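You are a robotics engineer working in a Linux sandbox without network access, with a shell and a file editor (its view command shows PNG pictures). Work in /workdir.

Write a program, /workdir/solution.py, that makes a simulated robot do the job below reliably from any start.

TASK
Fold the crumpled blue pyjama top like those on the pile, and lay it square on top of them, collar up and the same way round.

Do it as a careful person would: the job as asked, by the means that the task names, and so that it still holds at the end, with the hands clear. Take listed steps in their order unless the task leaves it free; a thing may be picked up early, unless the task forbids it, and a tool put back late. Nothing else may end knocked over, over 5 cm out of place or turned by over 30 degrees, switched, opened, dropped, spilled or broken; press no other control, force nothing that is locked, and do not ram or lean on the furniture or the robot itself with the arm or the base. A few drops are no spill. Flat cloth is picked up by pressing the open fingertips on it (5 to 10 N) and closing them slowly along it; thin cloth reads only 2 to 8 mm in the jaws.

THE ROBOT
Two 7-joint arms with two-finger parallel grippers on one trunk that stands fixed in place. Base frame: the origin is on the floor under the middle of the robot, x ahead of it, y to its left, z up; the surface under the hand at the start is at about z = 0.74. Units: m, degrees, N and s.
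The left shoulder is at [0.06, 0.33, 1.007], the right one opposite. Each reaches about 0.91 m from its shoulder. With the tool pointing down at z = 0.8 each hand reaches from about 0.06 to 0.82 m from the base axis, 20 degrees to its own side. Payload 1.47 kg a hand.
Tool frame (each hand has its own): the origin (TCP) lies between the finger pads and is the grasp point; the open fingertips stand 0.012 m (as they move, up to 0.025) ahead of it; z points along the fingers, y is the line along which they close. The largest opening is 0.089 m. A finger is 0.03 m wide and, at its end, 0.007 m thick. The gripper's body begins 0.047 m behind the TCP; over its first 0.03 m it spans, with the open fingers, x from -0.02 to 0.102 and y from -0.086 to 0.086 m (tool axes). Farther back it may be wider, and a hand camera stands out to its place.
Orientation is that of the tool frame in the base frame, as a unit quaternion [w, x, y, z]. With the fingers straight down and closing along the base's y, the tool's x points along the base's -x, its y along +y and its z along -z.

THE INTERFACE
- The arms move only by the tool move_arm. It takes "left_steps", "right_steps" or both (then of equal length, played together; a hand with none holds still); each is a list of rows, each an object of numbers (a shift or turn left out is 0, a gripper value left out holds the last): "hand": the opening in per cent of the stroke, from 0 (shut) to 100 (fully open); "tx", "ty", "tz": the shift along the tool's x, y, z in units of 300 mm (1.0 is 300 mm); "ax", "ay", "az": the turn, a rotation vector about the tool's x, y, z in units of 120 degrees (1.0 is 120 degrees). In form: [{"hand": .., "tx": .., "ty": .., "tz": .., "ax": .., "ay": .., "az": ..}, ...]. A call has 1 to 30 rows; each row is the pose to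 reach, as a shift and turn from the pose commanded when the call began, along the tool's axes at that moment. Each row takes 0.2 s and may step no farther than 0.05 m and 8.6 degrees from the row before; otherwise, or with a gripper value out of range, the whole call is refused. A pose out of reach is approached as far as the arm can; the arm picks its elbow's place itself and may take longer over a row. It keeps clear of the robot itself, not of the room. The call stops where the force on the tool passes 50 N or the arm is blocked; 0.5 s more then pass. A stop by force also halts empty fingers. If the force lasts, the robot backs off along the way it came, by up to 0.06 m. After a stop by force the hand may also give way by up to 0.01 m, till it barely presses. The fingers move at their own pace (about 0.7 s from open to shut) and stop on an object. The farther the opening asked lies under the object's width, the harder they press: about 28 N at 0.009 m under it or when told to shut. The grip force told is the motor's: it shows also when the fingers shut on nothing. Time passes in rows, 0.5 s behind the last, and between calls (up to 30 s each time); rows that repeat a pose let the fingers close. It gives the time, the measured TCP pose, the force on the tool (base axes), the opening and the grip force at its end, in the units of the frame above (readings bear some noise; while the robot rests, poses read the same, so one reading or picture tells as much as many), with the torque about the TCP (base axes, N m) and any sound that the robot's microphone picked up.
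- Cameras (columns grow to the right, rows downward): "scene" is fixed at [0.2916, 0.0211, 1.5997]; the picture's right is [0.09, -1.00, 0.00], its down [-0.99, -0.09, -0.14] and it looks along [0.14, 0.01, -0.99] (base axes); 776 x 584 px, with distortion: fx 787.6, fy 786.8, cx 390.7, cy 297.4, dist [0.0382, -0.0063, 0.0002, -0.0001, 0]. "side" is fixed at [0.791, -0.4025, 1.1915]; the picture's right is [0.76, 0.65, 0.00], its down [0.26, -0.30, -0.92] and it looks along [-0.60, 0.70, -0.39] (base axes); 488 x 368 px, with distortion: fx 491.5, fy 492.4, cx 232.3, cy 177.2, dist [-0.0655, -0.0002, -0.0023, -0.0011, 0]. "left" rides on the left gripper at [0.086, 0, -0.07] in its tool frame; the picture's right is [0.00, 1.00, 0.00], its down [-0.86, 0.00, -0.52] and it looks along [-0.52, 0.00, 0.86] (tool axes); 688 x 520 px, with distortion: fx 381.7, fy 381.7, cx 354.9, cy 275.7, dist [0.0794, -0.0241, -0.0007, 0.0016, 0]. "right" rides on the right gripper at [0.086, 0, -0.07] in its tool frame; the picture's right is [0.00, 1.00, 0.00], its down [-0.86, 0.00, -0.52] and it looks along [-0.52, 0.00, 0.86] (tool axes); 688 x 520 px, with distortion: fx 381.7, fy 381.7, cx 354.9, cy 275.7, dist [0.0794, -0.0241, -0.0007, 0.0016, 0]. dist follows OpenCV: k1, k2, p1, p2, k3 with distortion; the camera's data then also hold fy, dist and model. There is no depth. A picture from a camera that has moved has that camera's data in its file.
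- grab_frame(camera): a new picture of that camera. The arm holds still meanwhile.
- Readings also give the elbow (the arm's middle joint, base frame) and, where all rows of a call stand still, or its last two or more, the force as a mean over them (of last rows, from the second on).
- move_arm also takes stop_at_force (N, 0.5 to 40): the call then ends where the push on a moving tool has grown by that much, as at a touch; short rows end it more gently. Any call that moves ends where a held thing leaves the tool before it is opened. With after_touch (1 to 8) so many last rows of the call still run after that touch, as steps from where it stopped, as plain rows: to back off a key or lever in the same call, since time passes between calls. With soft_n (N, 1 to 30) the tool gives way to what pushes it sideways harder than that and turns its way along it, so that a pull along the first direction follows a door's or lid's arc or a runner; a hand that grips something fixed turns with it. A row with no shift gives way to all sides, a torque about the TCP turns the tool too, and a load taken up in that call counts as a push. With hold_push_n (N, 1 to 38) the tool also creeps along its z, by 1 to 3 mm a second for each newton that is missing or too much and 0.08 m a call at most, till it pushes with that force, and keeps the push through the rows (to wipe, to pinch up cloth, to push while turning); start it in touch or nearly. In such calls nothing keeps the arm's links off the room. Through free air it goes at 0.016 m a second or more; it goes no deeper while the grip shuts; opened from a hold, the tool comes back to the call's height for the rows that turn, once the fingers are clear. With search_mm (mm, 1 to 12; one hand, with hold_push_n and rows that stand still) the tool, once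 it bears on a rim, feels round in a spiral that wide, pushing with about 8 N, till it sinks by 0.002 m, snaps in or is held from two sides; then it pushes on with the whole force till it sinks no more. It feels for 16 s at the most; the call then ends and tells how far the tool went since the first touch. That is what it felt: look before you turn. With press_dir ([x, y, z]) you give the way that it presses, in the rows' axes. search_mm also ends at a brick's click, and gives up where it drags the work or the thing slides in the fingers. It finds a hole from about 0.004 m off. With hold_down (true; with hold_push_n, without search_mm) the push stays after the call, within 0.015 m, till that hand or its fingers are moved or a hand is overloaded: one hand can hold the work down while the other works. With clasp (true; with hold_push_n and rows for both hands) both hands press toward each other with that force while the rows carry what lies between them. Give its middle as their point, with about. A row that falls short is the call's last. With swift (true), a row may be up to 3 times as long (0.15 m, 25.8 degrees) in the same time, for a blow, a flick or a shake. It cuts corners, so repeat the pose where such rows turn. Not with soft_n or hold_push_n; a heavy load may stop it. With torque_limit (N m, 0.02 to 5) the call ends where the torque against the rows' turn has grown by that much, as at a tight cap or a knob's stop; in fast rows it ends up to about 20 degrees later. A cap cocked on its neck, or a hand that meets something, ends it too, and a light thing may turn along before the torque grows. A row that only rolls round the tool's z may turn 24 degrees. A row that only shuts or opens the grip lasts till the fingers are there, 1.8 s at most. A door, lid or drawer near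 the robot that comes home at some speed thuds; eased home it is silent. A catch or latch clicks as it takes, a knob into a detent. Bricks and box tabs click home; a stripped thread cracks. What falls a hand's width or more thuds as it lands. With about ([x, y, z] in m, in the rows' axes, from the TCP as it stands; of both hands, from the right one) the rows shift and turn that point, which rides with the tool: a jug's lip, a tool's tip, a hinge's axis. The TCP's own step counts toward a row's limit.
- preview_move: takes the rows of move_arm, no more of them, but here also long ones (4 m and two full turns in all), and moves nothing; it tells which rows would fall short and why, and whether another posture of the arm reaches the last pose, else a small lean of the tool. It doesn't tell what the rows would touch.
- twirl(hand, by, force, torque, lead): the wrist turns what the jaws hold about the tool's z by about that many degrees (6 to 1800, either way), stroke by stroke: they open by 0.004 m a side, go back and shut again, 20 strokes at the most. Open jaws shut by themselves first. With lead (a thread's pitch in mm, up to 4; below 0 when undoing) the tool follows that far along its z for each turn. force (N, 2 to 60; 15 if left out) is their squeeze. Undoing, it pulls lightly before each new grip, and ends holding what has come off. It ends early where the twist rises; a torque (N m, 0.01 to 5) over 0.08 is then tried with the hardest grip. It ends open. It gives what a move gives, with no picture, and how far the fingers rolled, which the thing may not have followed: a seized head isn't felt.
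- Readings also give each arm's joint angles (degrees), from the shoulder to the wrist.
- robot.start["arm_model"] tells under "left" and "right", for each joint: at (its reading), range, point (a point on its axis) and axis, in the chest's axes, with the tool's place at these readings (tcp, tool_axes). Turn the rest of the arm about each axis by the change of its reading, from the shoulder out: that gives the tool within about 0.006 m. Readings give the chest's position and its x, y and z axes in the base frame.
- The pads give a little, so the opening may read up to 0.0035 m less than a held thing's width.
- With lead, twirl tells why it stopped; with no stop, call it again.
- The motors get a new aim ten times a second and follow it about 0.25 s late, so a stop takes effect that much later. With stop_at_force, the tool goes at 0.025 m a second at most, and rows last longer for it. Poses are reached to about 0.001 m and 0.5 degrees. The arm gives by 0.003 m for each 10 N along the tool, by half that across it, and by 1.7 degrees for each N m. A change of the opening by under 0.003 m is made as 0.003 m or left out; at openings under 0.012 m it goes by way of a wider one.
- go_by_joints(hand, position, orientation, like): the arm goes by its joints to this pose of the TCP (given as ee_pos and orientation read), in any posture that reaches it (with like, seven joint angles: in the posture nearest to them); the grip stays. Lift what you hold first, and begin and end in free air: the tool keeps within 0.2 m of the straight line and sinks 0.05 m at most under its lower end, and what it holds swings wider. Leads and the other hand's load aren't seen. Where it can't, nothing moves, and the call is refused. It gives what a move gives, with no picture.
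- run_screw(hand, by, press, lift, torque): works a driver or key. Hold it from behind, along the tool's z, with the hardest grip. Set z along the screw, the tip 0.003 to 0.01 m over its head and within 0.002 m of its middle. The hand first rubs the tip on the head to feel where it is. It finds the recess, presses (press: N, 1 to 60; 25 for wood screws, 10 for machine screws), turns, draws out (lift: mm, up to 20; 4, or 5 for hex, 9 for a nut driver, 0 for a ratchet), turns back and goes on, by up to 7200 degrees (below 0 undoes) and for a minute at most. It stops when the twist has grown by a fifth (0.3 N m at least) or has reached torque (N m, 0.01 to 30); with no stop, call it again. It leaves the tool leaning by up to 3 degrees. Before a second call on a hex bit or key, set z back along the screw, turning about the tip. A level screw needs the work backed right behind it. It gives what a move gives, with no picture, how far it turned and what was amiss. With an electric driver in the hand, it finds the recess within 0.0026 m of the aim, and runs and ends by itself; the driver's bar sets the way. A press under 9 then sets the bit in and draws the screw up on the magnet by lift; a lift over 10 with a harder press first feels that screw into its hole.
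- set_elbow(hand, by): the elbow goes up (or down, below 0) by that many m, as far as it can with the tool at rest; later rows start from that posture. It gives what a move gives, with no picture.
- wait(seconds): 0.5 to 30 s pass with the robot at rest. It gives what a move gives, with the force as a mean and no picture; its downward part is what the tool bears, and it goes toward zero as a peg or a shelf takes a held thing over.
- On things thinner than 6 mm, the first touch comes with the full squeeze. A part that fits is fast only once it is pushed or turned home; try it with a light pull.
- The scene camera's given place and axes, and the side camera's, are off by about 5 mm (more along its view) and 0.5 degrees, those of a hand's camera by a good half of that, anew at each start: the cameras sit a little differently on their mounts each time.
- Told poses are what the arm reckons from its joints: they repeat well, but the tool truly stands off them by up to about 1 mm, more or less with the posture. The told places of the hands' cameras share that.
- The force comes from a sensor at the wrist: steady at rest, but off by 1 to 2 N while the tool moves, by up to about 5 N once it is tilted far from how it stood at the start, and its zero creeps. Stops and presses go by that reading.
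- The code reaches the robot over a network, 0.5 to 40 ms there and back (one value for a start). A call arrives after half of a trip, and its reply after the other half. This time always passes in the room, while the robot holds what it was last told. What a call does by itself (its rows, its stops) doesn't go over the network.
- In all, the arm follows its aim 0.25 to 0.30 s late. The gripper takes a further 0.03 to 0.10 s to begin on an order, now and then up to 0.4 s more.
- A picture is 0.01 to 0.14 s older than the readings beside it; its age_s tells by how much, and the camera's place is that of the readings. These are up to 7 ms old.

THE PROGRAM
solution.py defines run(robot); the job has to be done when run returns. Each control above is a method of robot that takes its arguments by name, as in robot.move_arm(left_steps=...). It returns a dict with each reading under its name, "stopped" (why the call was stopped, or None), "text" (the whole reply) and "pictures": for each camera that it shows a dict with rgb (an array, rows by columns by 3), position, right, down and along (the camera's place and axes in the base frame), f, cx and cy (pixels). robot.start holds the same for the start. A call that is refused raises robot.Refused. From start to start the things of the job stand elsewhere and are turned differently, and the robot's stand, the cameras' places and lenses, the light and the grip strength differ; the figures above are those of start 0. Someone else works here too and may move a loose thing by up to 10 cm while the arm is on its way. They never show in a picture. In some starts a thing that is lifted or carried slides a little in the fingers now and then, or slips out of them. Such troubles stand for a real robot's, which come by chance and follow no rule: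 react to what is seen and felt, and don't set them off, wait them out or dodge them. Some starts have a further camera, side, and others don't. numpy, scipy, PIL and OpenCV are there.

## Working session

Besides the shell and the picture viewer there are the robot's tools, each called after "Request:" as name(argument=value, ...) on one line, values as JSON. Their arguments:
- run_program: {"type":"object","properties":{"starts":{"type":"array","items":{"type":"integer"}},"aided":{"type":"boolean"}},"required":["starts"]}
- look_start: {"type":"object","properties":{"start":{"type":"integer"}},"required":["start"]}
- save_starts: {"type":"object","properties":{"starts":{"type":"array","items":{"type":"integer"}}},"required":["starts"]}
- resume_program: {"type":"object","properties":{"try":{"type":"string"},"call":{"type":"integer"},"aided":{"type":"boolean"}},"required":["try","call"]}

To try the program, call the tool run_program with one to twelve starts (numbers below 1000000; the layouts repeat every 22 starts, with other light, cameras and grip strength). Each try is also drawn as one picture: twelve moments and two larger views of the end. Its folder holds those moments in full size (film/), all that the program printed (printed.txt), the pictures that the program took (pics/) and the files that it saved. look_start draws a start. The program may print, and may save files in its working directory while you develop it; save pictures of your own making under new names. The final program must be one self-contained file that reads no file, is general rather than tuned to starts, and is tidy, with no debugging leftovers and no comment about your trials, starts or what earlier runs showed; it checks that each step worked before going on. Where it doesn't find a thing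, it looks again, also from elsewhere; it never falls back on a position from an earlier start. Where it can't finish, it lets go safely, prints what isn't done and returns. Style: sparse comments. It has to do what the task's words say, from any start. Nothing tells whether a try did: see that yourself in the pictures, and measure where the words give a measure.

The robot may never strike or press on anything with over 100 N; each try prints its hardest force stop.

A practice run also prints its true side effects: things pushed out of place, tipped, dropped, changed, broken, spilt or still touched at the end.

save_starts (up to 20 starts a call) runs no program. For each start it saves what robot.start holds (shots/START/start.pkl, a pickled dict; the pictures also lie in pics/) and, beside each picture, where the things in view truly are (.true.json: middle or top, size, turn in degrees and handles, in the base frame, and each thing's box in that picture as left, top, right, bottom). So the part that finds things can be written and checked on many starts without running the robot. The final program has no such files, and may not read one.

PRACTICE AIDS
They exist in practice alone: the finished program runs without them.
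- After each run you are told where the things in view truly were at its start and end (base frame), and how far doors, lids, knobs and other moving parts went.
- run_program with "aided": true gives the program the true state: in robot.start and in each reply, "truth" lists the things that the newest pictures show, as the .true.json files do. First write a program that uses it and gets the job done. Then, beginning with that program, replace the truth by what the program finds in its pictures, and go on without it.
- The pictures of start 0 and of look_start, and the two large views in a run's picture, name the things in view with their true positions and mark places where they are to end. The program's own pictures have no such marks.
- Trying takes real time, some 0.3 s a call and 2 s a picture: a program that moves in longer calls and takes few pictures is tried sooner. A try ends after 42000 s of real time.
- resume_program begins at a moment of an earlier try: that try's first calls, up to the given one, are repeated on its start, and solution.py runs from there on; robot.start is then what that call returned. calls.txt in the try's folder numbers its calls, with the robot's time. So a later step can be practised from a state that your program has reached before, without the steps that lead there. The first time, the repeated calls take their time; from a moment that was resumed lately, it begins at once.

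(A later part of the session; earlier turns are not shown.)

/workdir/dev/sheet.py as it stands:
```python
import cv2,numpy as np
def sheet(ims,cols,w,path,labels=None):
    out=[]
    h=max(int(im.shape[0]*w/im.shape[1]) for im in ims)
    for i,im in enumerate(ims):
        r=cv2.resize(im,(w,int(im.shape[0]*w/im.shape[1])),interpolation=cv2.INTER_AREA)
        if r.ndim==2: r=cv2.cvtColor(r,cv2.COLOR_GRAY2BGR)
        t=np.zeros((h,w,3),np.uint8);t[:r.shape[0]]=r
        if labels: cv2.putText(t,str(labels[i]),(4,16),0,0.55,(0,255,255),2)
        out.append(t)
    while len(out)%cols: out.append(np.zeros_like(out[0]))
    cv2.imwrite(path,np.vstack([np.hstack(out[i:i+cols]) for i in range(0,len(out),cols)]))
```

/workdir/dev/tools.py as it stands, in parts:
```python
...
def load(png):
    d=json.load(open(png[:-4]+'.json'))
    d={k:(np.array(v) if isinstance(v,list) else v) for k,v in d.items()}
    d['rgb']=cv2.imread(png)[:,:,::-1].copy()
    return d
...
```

View /workdir/start0/pics/000_scene.png

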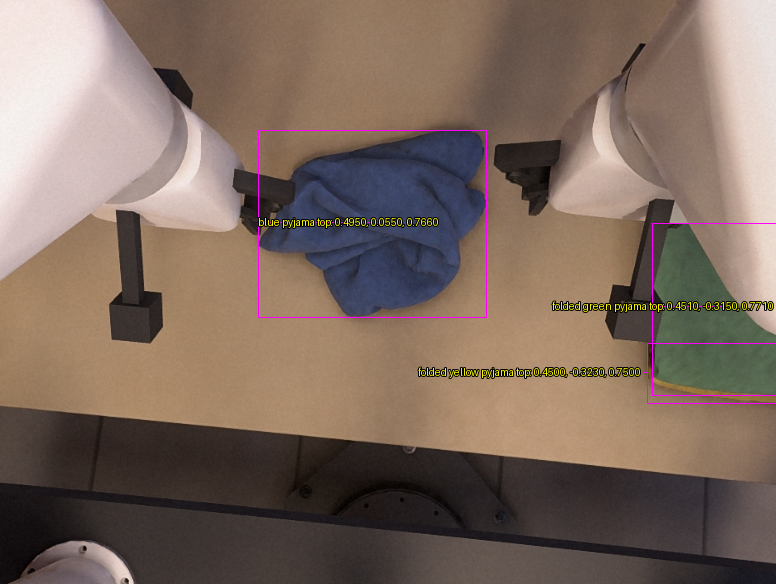

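View /workdir/view/a.png

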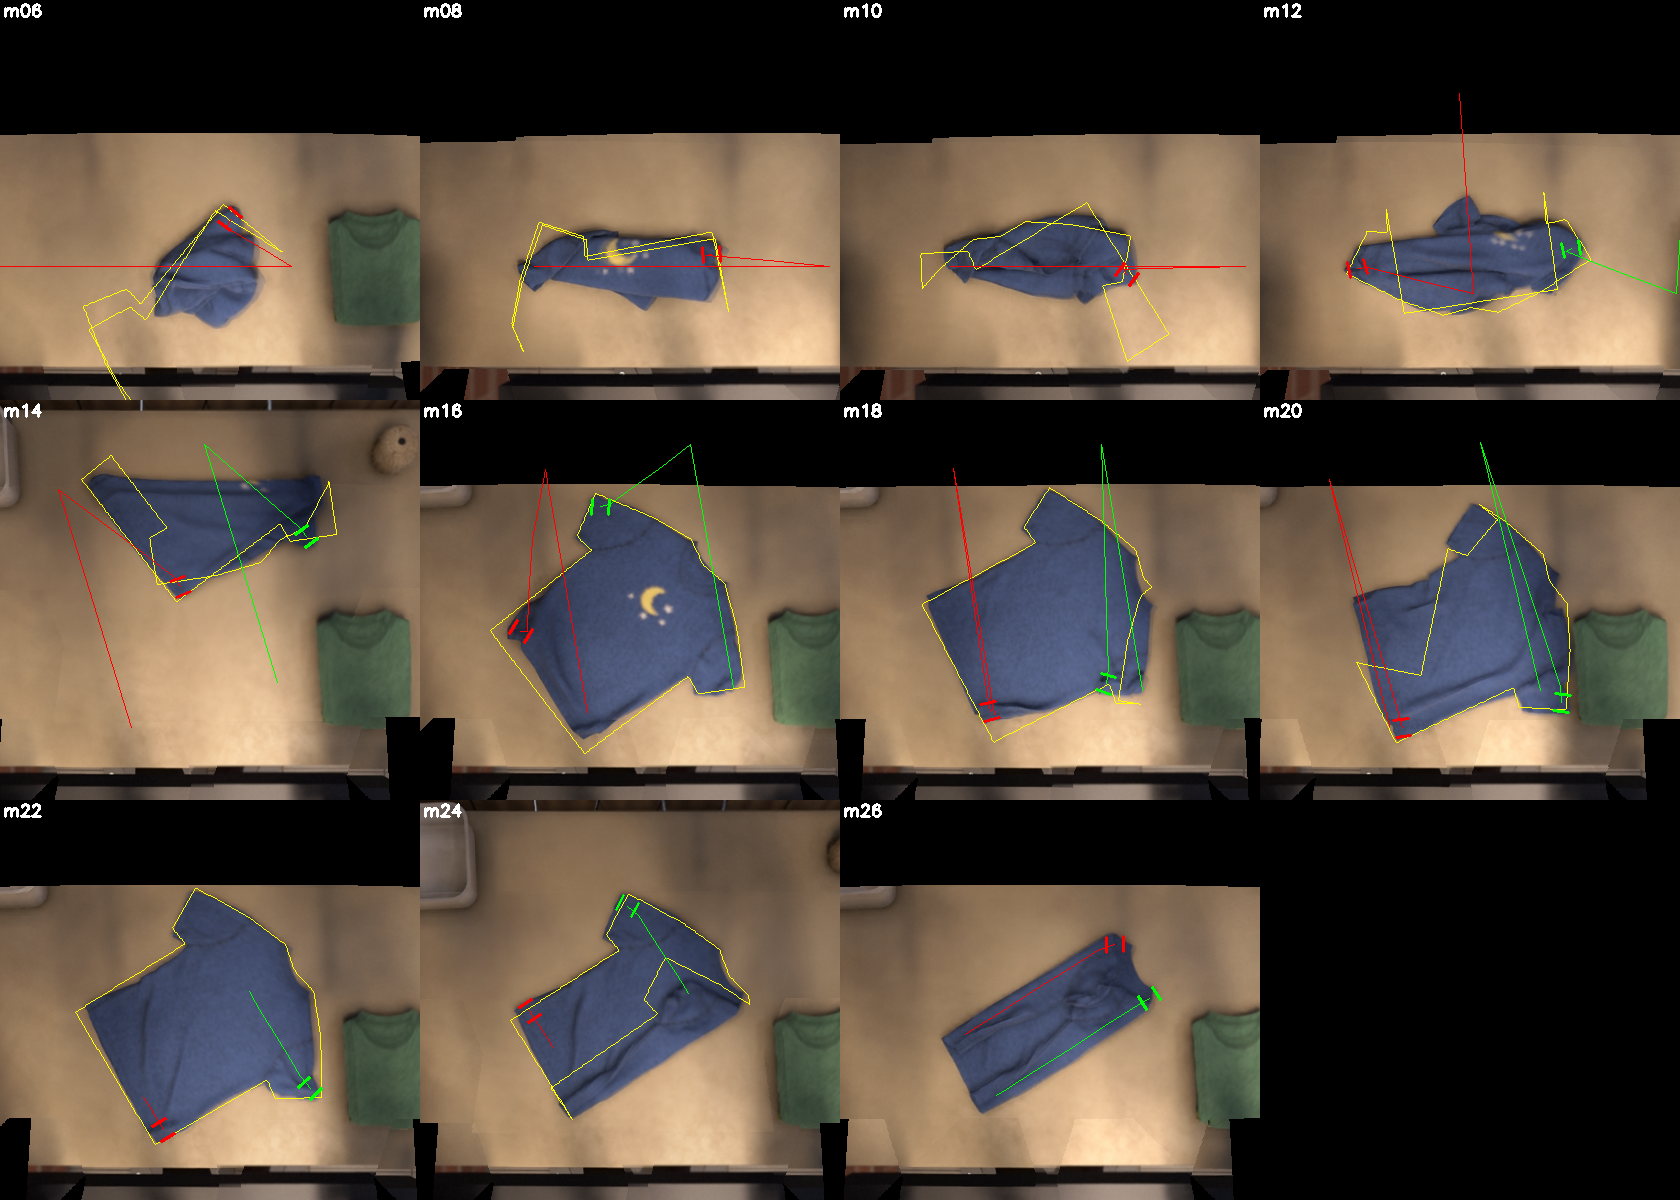

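View /workdir/view/b.png

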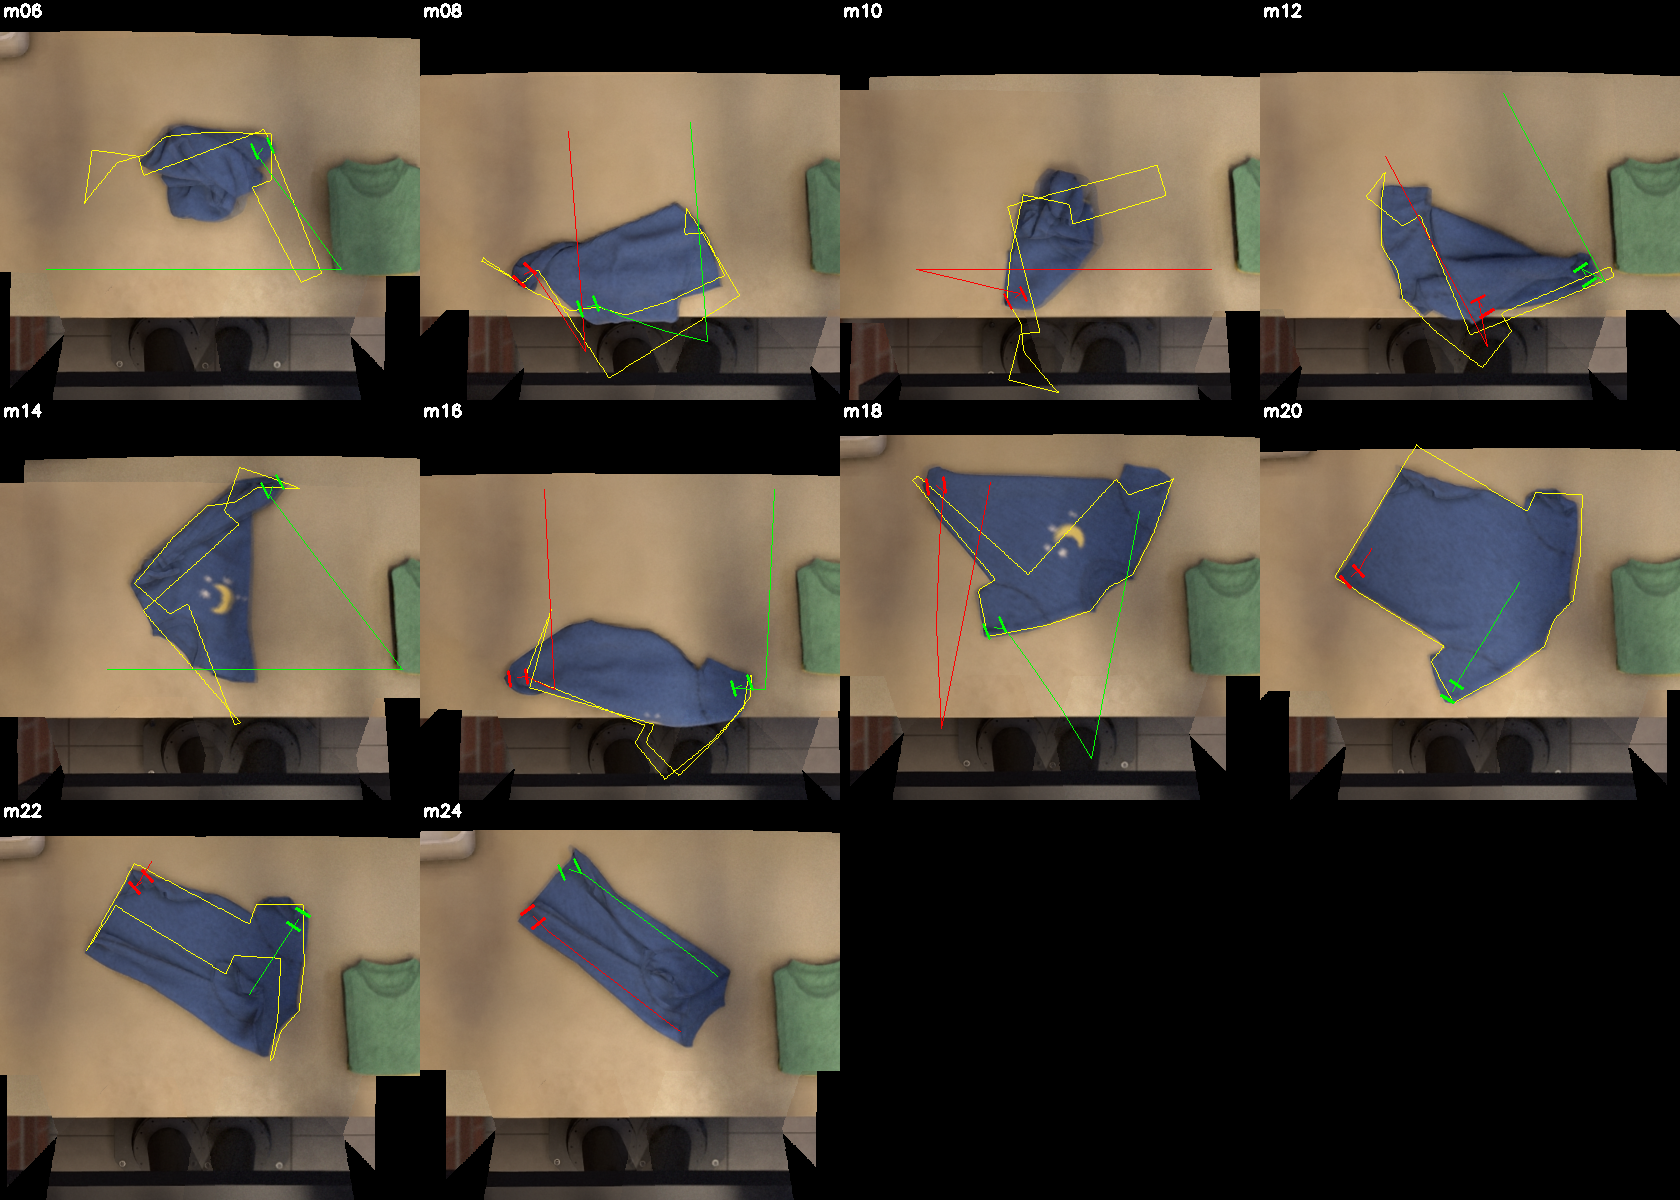

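View /workdir/view/c.png

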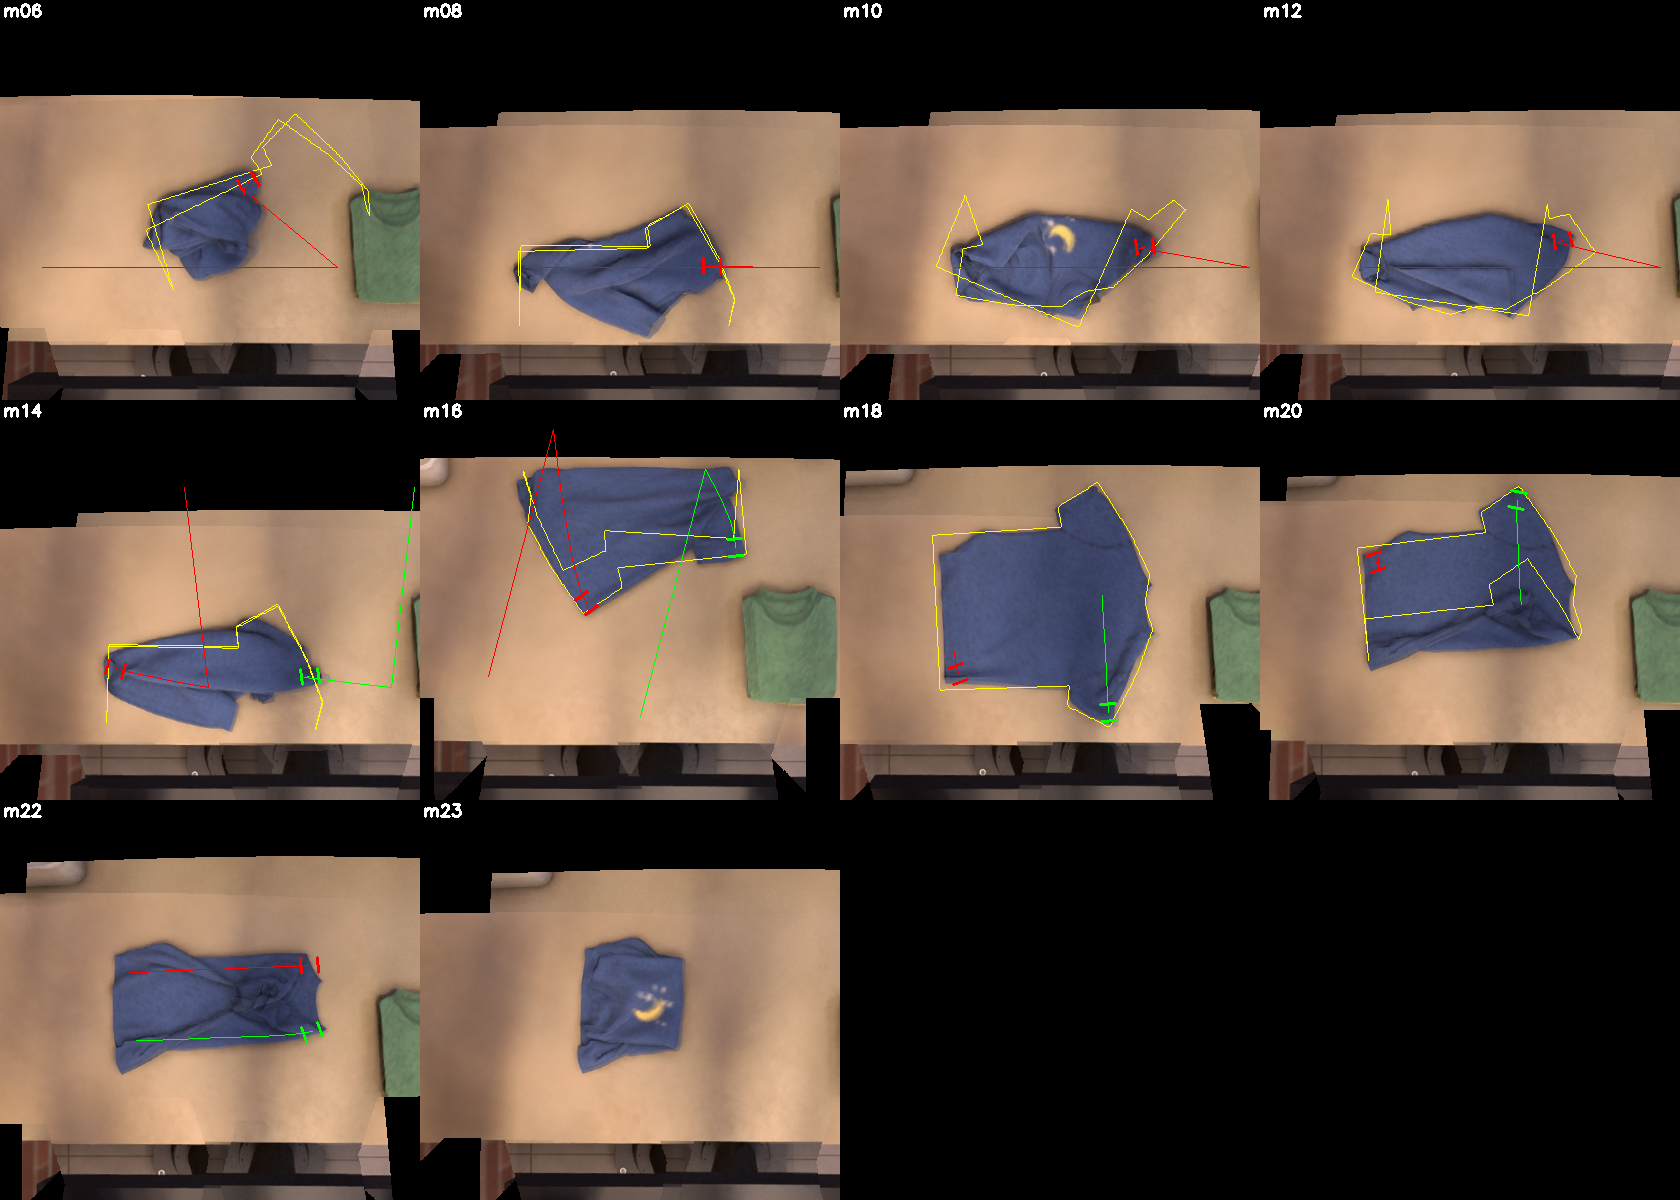

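```bash
cd /workdir; python - <<'E'
import cv2,numpy as np,sys
sys.path.insert(0,'dev')
from sheet import sheet
fs=['runs/006_start0/pics/191_side.png','runs/006_start0/pics/190_right.png','runs/006_start0/pics/196_right.png','runs/006_start0/pics/172_side.png']
sheet([cv2.imread(f) if cv2.imread(f) is not None else cv2.imread('runs/006_start0/pics/192_side.png') for f in fs],2,750,'view/a.png')
E
```

```text
[ WARN:0@0.009] global loadsave.cpp:275 findDecoder imread_('runs/006_start0/pics/191_side.png'): can't open/read file: check file path/integrity
```

View /workdir/view/a.png

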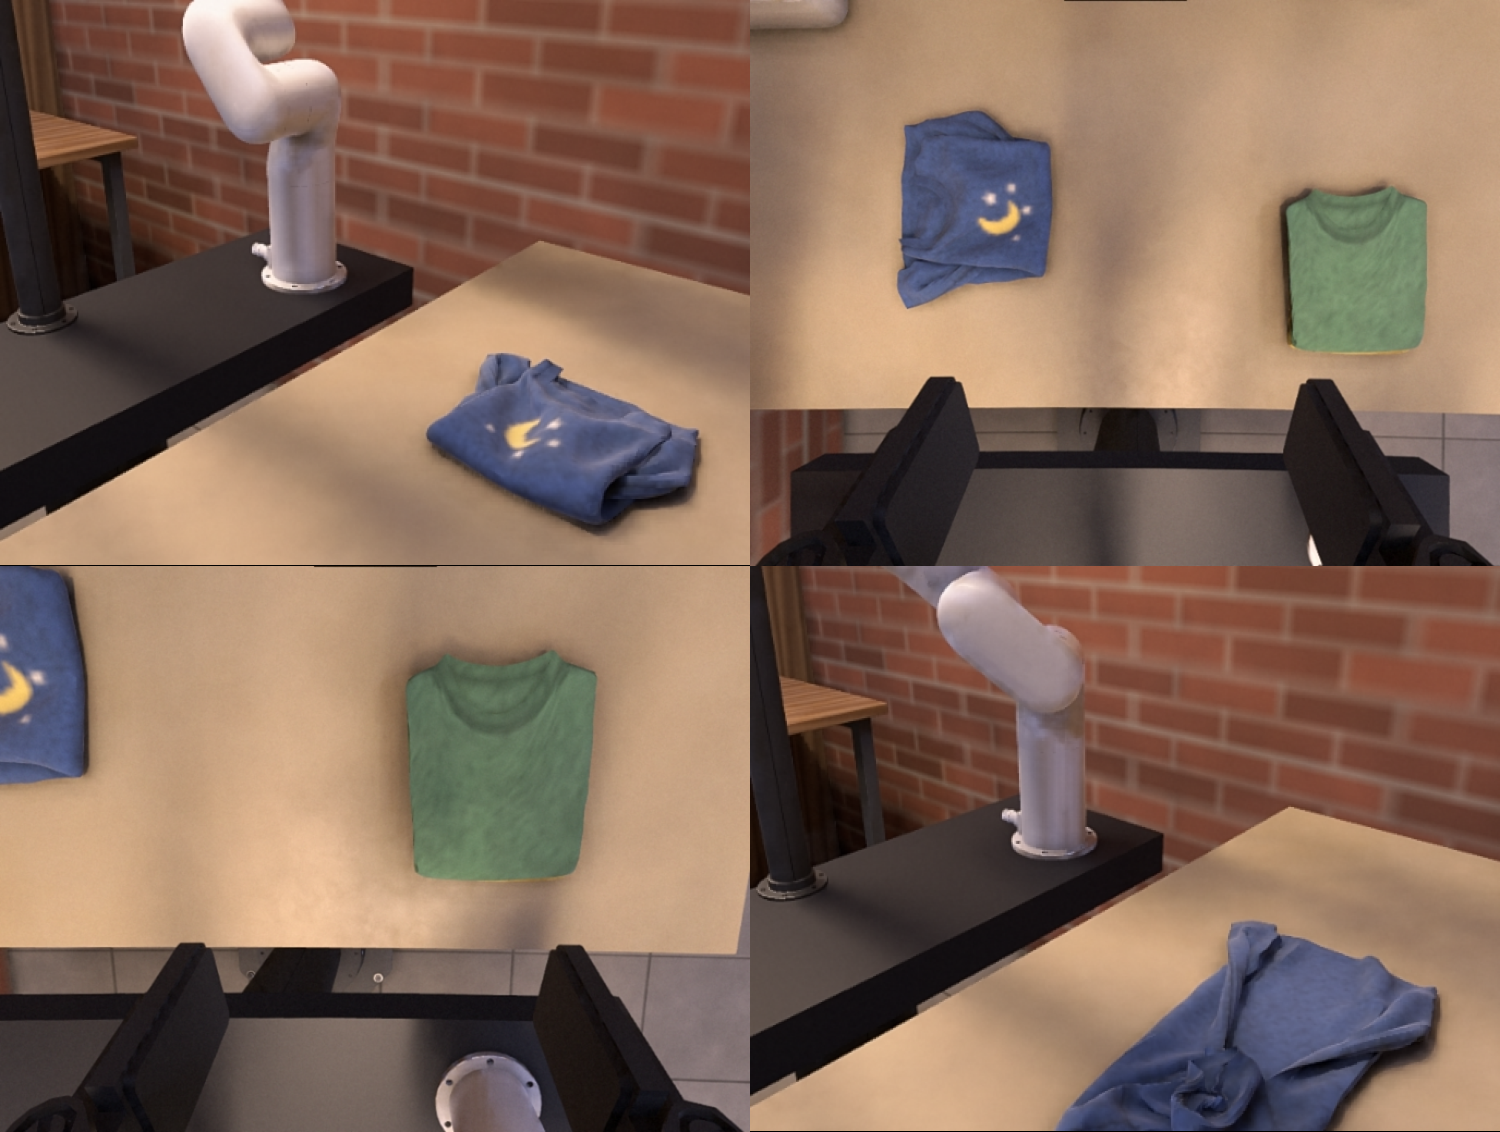

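```bash
cd /workdir; python - <<'E'
import re,glob,ast,numpy as np
pat=re.compile(r'([LR]) (\[[^\]]*\]) F(\[[^\]]*\]) g([\d.]+) q(\[[^\]]*\])')
for d in sorted(glob.glob('runs/006_*')):
    lines=open(d+'/log.txt').read().split('\n')
    st=False;out=[]
    for l in lines:
        if l.startswith('ACT'):
            if out: print(d[-7:],' '.join(out))
            out=[];st='\'right\'' in l and '\'left\'' in l and 'stretch' in l
        m=pat.findall(l)
        if st and len(m)==2:
            p=[np.array(ast.literal_eval(x[1])) for x in m];F=[np.array(ast.literal_eval(x[2])) for x in m]
            if m[0][0]=='R':p=p[::-1];F=F[::-1];m=m[::-1]
            if p[0][2]>0.95 and float(m[0][3])<12 and float(m[1][3])<12:
                u=(p[0]-p[1])[:2];w=np.linalg.norm(u);u/=w
                out.append(f'{w*1000:.0f}:{(F[1]-F[0])[:2]@u/2:.2f}(g{m[0][3]},{m[1][3]})' if not out else f'{w*1000:.0f}:{(F[1]-F[0])[:2]@u/2:.2f}')
    if out: print(d[-7:],' '.join(out))
E
grep -n "STOP" runs/006_start21/log.txt | cut -c1-250; grep -B8 -A3 "149" runs/006_start21/log.txt | grep "#" | cut -c1-200 | head -24
```

```text
_start0 367:0.30(g5.3,4.4) 392:0.75 416:1.75
_start0 321:-0.18(g4.8,3.9)
start13 409:0.45(g2.7,4.8) 433:0.95 458:2.25
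start13 309:0.72(g3.7,3.7)
start13 302:0.71(g3.7,2.7)
start13 297:9.51(g4.1,4.8)
start13 320:0.91(g3.7,3.7)
start16 210:0.27(g0.0,2.8)
start16 293:2.97(g6.8,6.0)
start16 395:0.70(g4.8,2.4) 420:0.90 444:1.25 470:2.35
start16 306:1.34(g3.2,4.4)
start16 311:1.73(g4.8,3.2)
start16 294:19.49(g4.8,2.4)
start17 368:0.30(g4.7,4.5) 393:0.30 418:1.30 442:3.95
start17 247:-0.25(g2.7,3.2)
start17 304:11.09(g4.0,3.2)
start17 290:32.52(g2.0,2.0) 344:-0.02
start17 251:0.01(g4.0,0.0)
start21 375:0.23(g4.1,3.5) 399:0.57 424:0.70 448:1.55
start21 299:0.19(g4.3,4.3) 325:0.78 350:1.62
_start8 201:-0.30(g4.3,0.0)
_start8 269:10.00(g6.5,3.2)
_start8 427:0.35(g3.6,4.0) 451:0.95 475:2.00
_start8 305:0.17(g5.0,3.6)
10:   #11 22.6s r87 move29 R [0.67, -0.058, 0.765] F[0.1, 0.1, 0.6] g0.0 q[9, 55, 22, 70, -22, 58, 10] STOP stopped in row 12 (right hand): the force on the tool changed by as much as was asked; the commanded pose now lies on the row's line, as far a
14:   #15 32.8s r128 move29 R [0.546, -0.612, 0.806] F[0.0, -0.1, 0.0] g0.0 q[-34, 29, 4, 105, -3, 45, 2] STOP stopped in row 17 (right hand): the force on the tool changed by as much as was asked; the commanded pose now lies on the row's line, as fa
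153:   #145 257.7s r4253 move20 L [0.458, 0.323, 1.306] F[0.0, -0.5, 0.4] g5.7 q[-106, 45, 149, 100, -46, 90, 2] STOP stopped in row 20 (left hand): the arm was blocked (forearm on something outside); the commanded pose is now the measured one
   #61 112.7s r1447 move1 R [0.49, -0.34, 0.771] F[-0.4, -0.4, 5.1] g34.3 q[-4, 13, 2, 137, 0, 28, -7] 
   #62 113.5s r1472 move1 R [0.49, -0.34, 0.77] F[-0.9, 0.1, 6.5] g34.8 q[-4, 13, 3, 137, 0, 28, -7] 
   #63 115.1s r1547 move5 R [0.489, -0.324, 0.772] F[0.5, -1.8, 5.5] g6.7 q[-2, 13, 3, 137, -1, 28, -4] 
   #64 119.9s r1691 move17 R [0.432, -0.544, 1.311] F[0.4, -0.2, -0.7] g5.9 q[-12, -28, -10, 101, -9, 69, -29] 
   #67 124.1s r1811 move18 R [0.451, 0.038, 0.776] F[0.1, -1.7, 4.5] g5.9 q[12, 33, 33, 111, -26, 43, 55] 
   #68 127.2s r1880 move5 R [0.45, 0.036, 0.865] F[-0.1, 0.1, 0.0] g45.1 q[8, 23, 38, 109, -18, 52, 49] 
   #69 130.4s r1891 move13 L [0.412, -0.07, 1.237] F[0.8, -0.4, 0.8] g88.8 q[-8, 5, 74, 78, -32, 86, 63] R [0.414, -0.384, 1.238] F[0.3, 0.4, -0.3] g88.8 q[-6, -36, -3, 113, 3, 78, -9] 
   #72 134.0s r1901 move11 L [0.396, 0.38, 1.175] F[-0.2, -0.6, -0.2] g88.8 q[-8, -31, 0, 113, 1, 87, -9] 
   #73 136.4s r1907 move9 R [0.514, -0.294, 0.87] F[0.0, -0.1, 0.5] g34.0 q[2, 4, 1, 128, 0, 46, -32] 
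   #74 137.4s r1909 move2 R [0.512, -0.294, 0.818] F[0.1, 0.0, -0.5] g34.0 q[3, 10, 1, 131, 0, 38, -31] 
   #75 138.3s r1922 move2 R [0.514, -0.294, 0.772] F[-0.6, -0.2, 3.7] g34.3 q[2, 17, 1, 131, 0, 31, -31] 
   #76 139.1s r1938 move1 R [0.514, -0.295, 0.772] F[-0.6, -0.3, 5.4] g34.3 q[2, 17, 1, 131, 0, 31, -31] 
   #77 140.7s r1980 move5 R [0.505, -0.281, 0.772] F[1.1, -0.8, 3.3] g3.5 q[4, 15, 2, 133, 0, 30, -30] 
   #78 144.7s r2066 move17 R [0.432, -0.543, 1.313] F[0.6, 0.0, -0.7] g3.5 q[-6, -28, -13, 101, -12, 69, -58] 
   #81 149.0s r2258 move18 R [0.446, 0.038, 0.778] F[0.1, -0.6, 1.1] g3.5 q[16, 31, 29, 112, -22, 41, 22] 
   #82 151.2s r2409 move5 R [0.446, 0.038, 0.867] F[0.2, -0.3, 0.2] g44.3 q[13, 21, 33, 110, -14, 52, 17] 
   #83 155.1s r2423 move13 L [0.411, -0.069, 1.238] F[0.0, -0.5, 0.6] g88.8 q[-10, 4, 74, 79, -31, 85, 62] R [0.416, -0.384, 1.238] F[0.3, -0.3, -0.7] g88.3 q[-8, -36, -2, 113, 3, 77, -10] 
   #137 245.3s r3965 move10 L [0.768, 0.04, 0.873] F[-0.2, -0.1, 0.7] g34.0 q[0, 65, 49, 49, -47, 63, 6] 
   #138 247.3s r3971 move2 L [0.768, 0.039, 0.821] F[0.1, 0.0, 0.5] g34.0 q[2, 70, 47, 47, -47, 61, 6] 
   #139 248.3s r3983 move2 L [0.768, 0.041, 0.772] F[-0.1, -0.1, 1.5] g34.0 q[2, 73, 44, 49, -48, 55, 7] 
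   #140 249.1s r4003 move1 L [0.769, 0.041, 0.771] F[-0.1, 0.1, 2.5] g34.0 q[2, 73, 44, 48, -48, 55, 7] 
   #141 249.9s r4025 move1 L [0.768, 0.041, 0.77] F[0.3, 0.2, 4.3] g34.0 q[2, 73, 44, 49, -48, 55, 7] 
   #142 250.7s r4047 move1 L [0.769, 0.041, 0.77] F[-0.9, 0.5, 5.6] g34.0 q[2, 74, 44, 49, -48, 55, 7] 
   #143 251.4s r4069 move1 L [0.769, 0.041, 0.77] F[-1.0, 0.5, 5.7] g34.0 q[2, 74, 44, 48, -48, 55, 7] 
```

```bash
cd /workdir; sed -n '/STRIP at call/,$p' runs/006_start13/log.txt | cut -c1-260 | head -24; sed -n '/FLAT at call/,/FOUND/p' runs/006_start13/log.txt | cut -c1-260; python - <<'E'
import pickle
s=pickle.load(open('/workdir/shots/0/start.pkl','rb'))
for j in s['arm_model']['left']['joints'] if 'joints' in s['arm_model']['left'] else [s['arm_model']['left']]: print(j)
E
cat dev/kin.py
```

```text
STRIP at call 185
ACT cost 3.5 flip False {'left': [0.65, -0.12, 0.75, 2.49, 9.99, 0.43], 'right': [0.54, -0.19, 0.75, 32.49, 37.96, 24.17]} -> {'left': [0.47, 0.18, 0.76, 2.49, 9.99, 0.43], 'right': [0.35, 0.12, 0.77, 32.49, 37.96, 24.17]} {}
   #186 301.9s r5248 move12 L [0.646, -0.12, 0.875] F[-0.3, -0.7, -0.2] g33.7 q[23, 59, 35, 50, -40, 68, 56] R [0.529, -0.2, 0.877] F[0.2, 0.1, -0.4] g34.0 q[108, -26, -92, 154, 23, -19, -52] 
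   #187 303.7s r5255 move2 L [0.645, -0.122, 0.823] F[-0.3, -0.6, -0.3] g33.7 q[24, 64, 33, 50, -40, 65, 57] R [0.529, -0.2, 0.826] F[0.3, 0.0, -0.2] g34.0 q[123, -37, -107, 153, 23, -30, -59] 
   #188 304.8s r5275 move3 L [0.646, -0.122, 0.774] F[-0.3, -0.3, -0.1] g33.7 q[23, 68, 34, 50, -43, 61, 58] R [0.528, -0.2, 0.776] F[0.4, 0.0, 0.0] g34.0 q[130, -48, -118, 151, 18, -38, -63] 
   #189 305.6s r5305 move1 L [0.646, -0.123, 0.772] F[-0.3, -0.6, 0.9] g33.7 q[24, 69, 34, 50, -43, 61, 58] R [0.528, -0.2, 0.773] F[0.2, 0.2, 0.5] g34.0 q[131, -49, -118, 150, 18, -39, -63] 
   #190 306.4s r5340 move1 L [0.646, -0.123, 0.771] F[-0.6, -0.3, 3.2] g33.7 q[24, 69, 34, 50, -43, 61, 58] R [0.528, -0.2, 0.771] F[-0.2, 0.3, 3.8] g34.0 q[131, -49, -118, 150, 17, -40, -63] 
   #191 307.1s r5375 move1 L [0.646, -0.123, 0.771] F[-1.4, 0.1, 4.6] g34.0 q[24, 69, 34, 49, -43, 61, 58] R [0.528, -0.2, 0.771] F[-0.7, -0.7, 5.7] g34.0 q[131, -50, -118, 150, 17, -40, -63] 
   #192 307.9s r5401 move1 L [0.647, -0.123, 0.771] F[-1.6, 0.2, 6.3] g34.0 q[24, 69, 34, 49, -43, 61, 58] R [0.528, -0.199, 0.771] F[-1.5, -0.7, 8.0] g34.3 q[131, -50, -119, 150, 17, -40, -63] 
   #193 310.0s r5476 move5 L [0.646, -0.106, 0.771] F[-0.3, -1.3, 3.4] g2.0 q[20, 66, 34, 57, -44, 58, 59] R [0.521, -0.185, 0.771] F[0.7, 0.2, 4.9] g0.0 q[133, -50, -118, 151, 18, -42, -63] 
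ENDED BY Trouble('the cloth is not in the fingers')
SET DOWN <run_path>.Trouble: the cloth is not in the fingers
   #194 311.0s r5508 move2 R [0.519, -0.185, 0.829] F[0.3, 0.1, -0.4] g88.4 q[125, -37, -106, 154, 24, -33, -58] 
   #195 313.9s r5591 move10 R [0.397, -0.381, 1.174] F[-0.1, 0.2, 0.1] g88.4 q[3, -31, -8, 113, -3, 87, -4] 
   #196 316.0s r5640 move5 L [0.646, -0.106, 0.858] F[-0.1, -0.5, 0.4] g45.2 q[21, 59, 35, 54, -40, 67, 56] 
END 316.0 {'name': 'blue pyjama top', 'centre': [0.5, -0.003, 0.749], 'corners': [[0.672, -0.102, 0.751], [0.458, 0.224, 0.742], [0.311, 0.143, 0.753], [0.543, -0.199, 0.748]], 'top_z': 0.789, 'own_corners': [[0.337, 0.154, 0.752], [0.435, 0.191, 0.76], [0.553
FLAT at call 152
ACT cost 0.6 flip False {'left': [0.28, 0.08, 0.75, -58.99, 0.0, -0.0], 'right': [0.36, -0.21, 0.75, -43.99, 0.0, -0.0]} -> {'left': [0.35, 0.12, 0.75, -58.99, 0.0, 0.0], 'right': [0.56, -0.09, 0.75, -43.99, 0.0, 0.0]} {}
   #155 258.1s r4296 move10 L [0.28, 0.085, 0.866] F[0.1, 0.0, 0.0] g34.3 q[20, -20, 28, 153, 13, 45, -20] R [0.363, -0.208, 0.866] F[0.4, 0.1, -0.1] g33.7 q[-8, -21, 30, 153, 15, 46, 54] 
   #156 259.2s r4299 move2 L [0.281, 0.085, 0.817] F[-0.1, -0.5, 0.0] g34.3 q[18, -12, 30, 156, 10, 34, -18] R [0.364, -0.208, 0.816] F[-0.1, -0.1, 0.1] g33.7 q[-9, -12, 33, 156, 12, 34, 56] 
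   #157 260.9s r4335 move2 L [0.28, 0.085, 0.767] F[-0.2, -1.1, 2.7] g34.3 q[15, 0, 32, 157, 1, 22, -12] R [0.364, -0.208, 0.768] F[-0.3, -0.2, 3.0] g33.7 q[-13, -1, 35, 158, 1, 22, 64] 
   #158 261.7s r4376 move1 L [0.281, 0.085, 0.766] F[-0.9, 0.8, 7.5] g34.7 q[15, 0, 32, 157, 0, 22, -11] R [0.364, -0.208, 0.767] F[-0.9, 0.8, 5.9] g33.7 q[-13, 0, 35, 158, 1, 22, 64] 
   #159 263.3s r4485 move5 L [0.295, 0.094, 0.767] F[-1.2, -1.0, 3.5] g5.1 q[14, 0, 30, 157, 0, 22, -15] R [0.374, -0.196, 0.768] F[-0.3, -1.0, 2.8] g4.8 q[-13, 1, 35, 155, -2, 23, 69] 
   #160 266.2s r4690 move12 L [0.346, 0.125, 0.774] F[-1.0, -0.8, 2.7] g3.7 q[9, 2, 25, 153, -2, 25, -20] R [0.558, -0.086, 0.773] F[-0.4, -0.3, 1.3] g3.1 q[0, 35, 29, 107, -24, 43, 86] 
   #161 268.4s r4766 move5 L [0.345, 0.125, 0.862] F[-0.6, -0.6, -0.1] g44.5 q[11, -14, 24, 149, 8, 43, -29] R [0.558, -0.086, 0.862] F[0.0, -0.3, -0.3] g45.2 q[-4, 26, 34, 104, -18, 54, 82] 
   #162 271.8s r4787 move10 L [0.382, 0.127, 1.239] F[0.0, -1.0, -0.8] g88.7 q[-6, -35, 28, 106, 7, 81, 20] R [0.383, -0.143, 1.239] F[0.3, 0.4, -0.4] g88.7 q[-3, -36, 24, 108, 6, 80, 20] 
   #165 274.2s r4799 go_b0 L [0.396, 0.378, 1.175] F[0.0, -0.4, -0.2] g88.7 q[-6, -31, -1, 114, 0, 87, -8] 
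   #166 275.6s r4805 go_b0 R [0.396, -0.381, 1.174] F[0.1, 0.2, 0.0] g88.7 q[-7, -31, -1, 114, 0, 87, -8] 
   #167 278.3s r4815 move7 L [0.533, 0.162, 1.232] F[-0.4, -1.0, -1.1] g88.7 q[-5, -19, 23, 106, -4, 57, 21] R [0.534, -0.112, 1.231] F[0.4, 0.5, -0.6] g88.7 q[-5, -15, 31, 101, -9, 58, 29] 
FOUND blue top pics 4 z 0.747 area 0.1039 centre [0.525, 0.013] long [0.457]
{'at': [83.0, -30.0, -50.67, 124.66, -23.37, 76.5, -137.76], 'range': [[-175.0, 175.0], [-116.0, 118.0], [-175.0, 175.0], [-3.0, 181.0], [-175.0, 175.0], [-95.0, 178.0], [-175.0, 175.0]], 'point': [[0.06, 0.33, 0.0], [0.06, 0.33, 0.0], [0.0421, 0.4754, 0.2537], [0.086, 0.4518, 0.2704], [0.3659, 0.24, 0.2601], [0.3659, 0.24, 0.2601], [0.4223, 0.1888, 0.1633]], 'axis': [[0.0, 0.0, -1.0], [0.9925, 0.1219, 0.0], [0.061, -0.4963, -0.866], [0.5474, 0.7421, -0.3868], [-0.7212, 0.6528, 0.2319], [0.6709, 0.7415, -0.0009], [-0.0005, 0.0017, 1.0]], 'slides': [False, False, False, False, False, False, False], 'tcp': [0.4223, 0.1885, 0.0135], 'tool_axes': [[-1.0, -0.0017, -0.0005], [-0.0017, 1.0, -0.0017], [0.0005, -0.0017, -1.0]]}
import numpy as np
from scipy.spatial.transform import Rotation as Rot


def spin(axis, angle):
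    x, y, z = axis
    K = np.array([[0, -z, y], [z, 0, -x], [-y, x, 0]])
    return np.eye(3) + np.sin(angle) * K + (1 - np.cos(angle)) * K @ K


class Chain:
    def __init__(self, model, chest):
        self.at = np.radians(model['at'])
        self.lo, self.hi = np.radians(model['range']).T
        self.point = np.array(model['point']) + chest
        self.axis = np.array(model['axis'])
        self.axis /= np.linalg.norm(self.axis, axis=1)[:, None]
        self.tcp = np.array(model['tcp']) + chest
        self.R = Rot.from_matrix(np.array(model['tool_axes']).T).as_matrix()

    def fk(self, q):
        R, t = np.eye(3), np.zeros(3)
        pts, axes = np.zeros((7, 3)), np.zeros((7, 3))
        for i in range(7):
            pts[i], axes[i] = R @ self.point[i] + t, R @ self.axis[i]
            S = spin(axes[i], q[i] - self.at[i])
            R, t = S @ R, S @ (t - pts[i]) + pts[i]
        return R @ self.tcp + t, R @ self.R, pts, axes

    def ik(self, p, R, q, rest=None, n=60):
        q = np.array(q, float)
        for _ in range(n):
            p1, R1, pts, axes = self.fk(q)
            e = np.r_[p - p1, 0.3 * Rot.from_matrix(R @ R1.T).as_rotvec()]
            J = np.r_[np.cross(axes, p - pts).T, 0.3 * axes.T]
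            Ji = J.T @ np.linalg.inv(J @ J.T + 4e-4 * np.eye(6))
            dq = Ji @ e
            if rest is not None:
                dq[:] += (np.eye(7) - Ji @ J) @ (np.array([0, 0, 0.3, 0, 0, 0, 0]) * (rest - q))
            q = np.clip(q + dq / max(1, abs(dq).max() / 0.3), self.lo, self.hi)
            if abs(dq).max() < 1e-3:
                break
        return q, np.linalg.norm(e)
```

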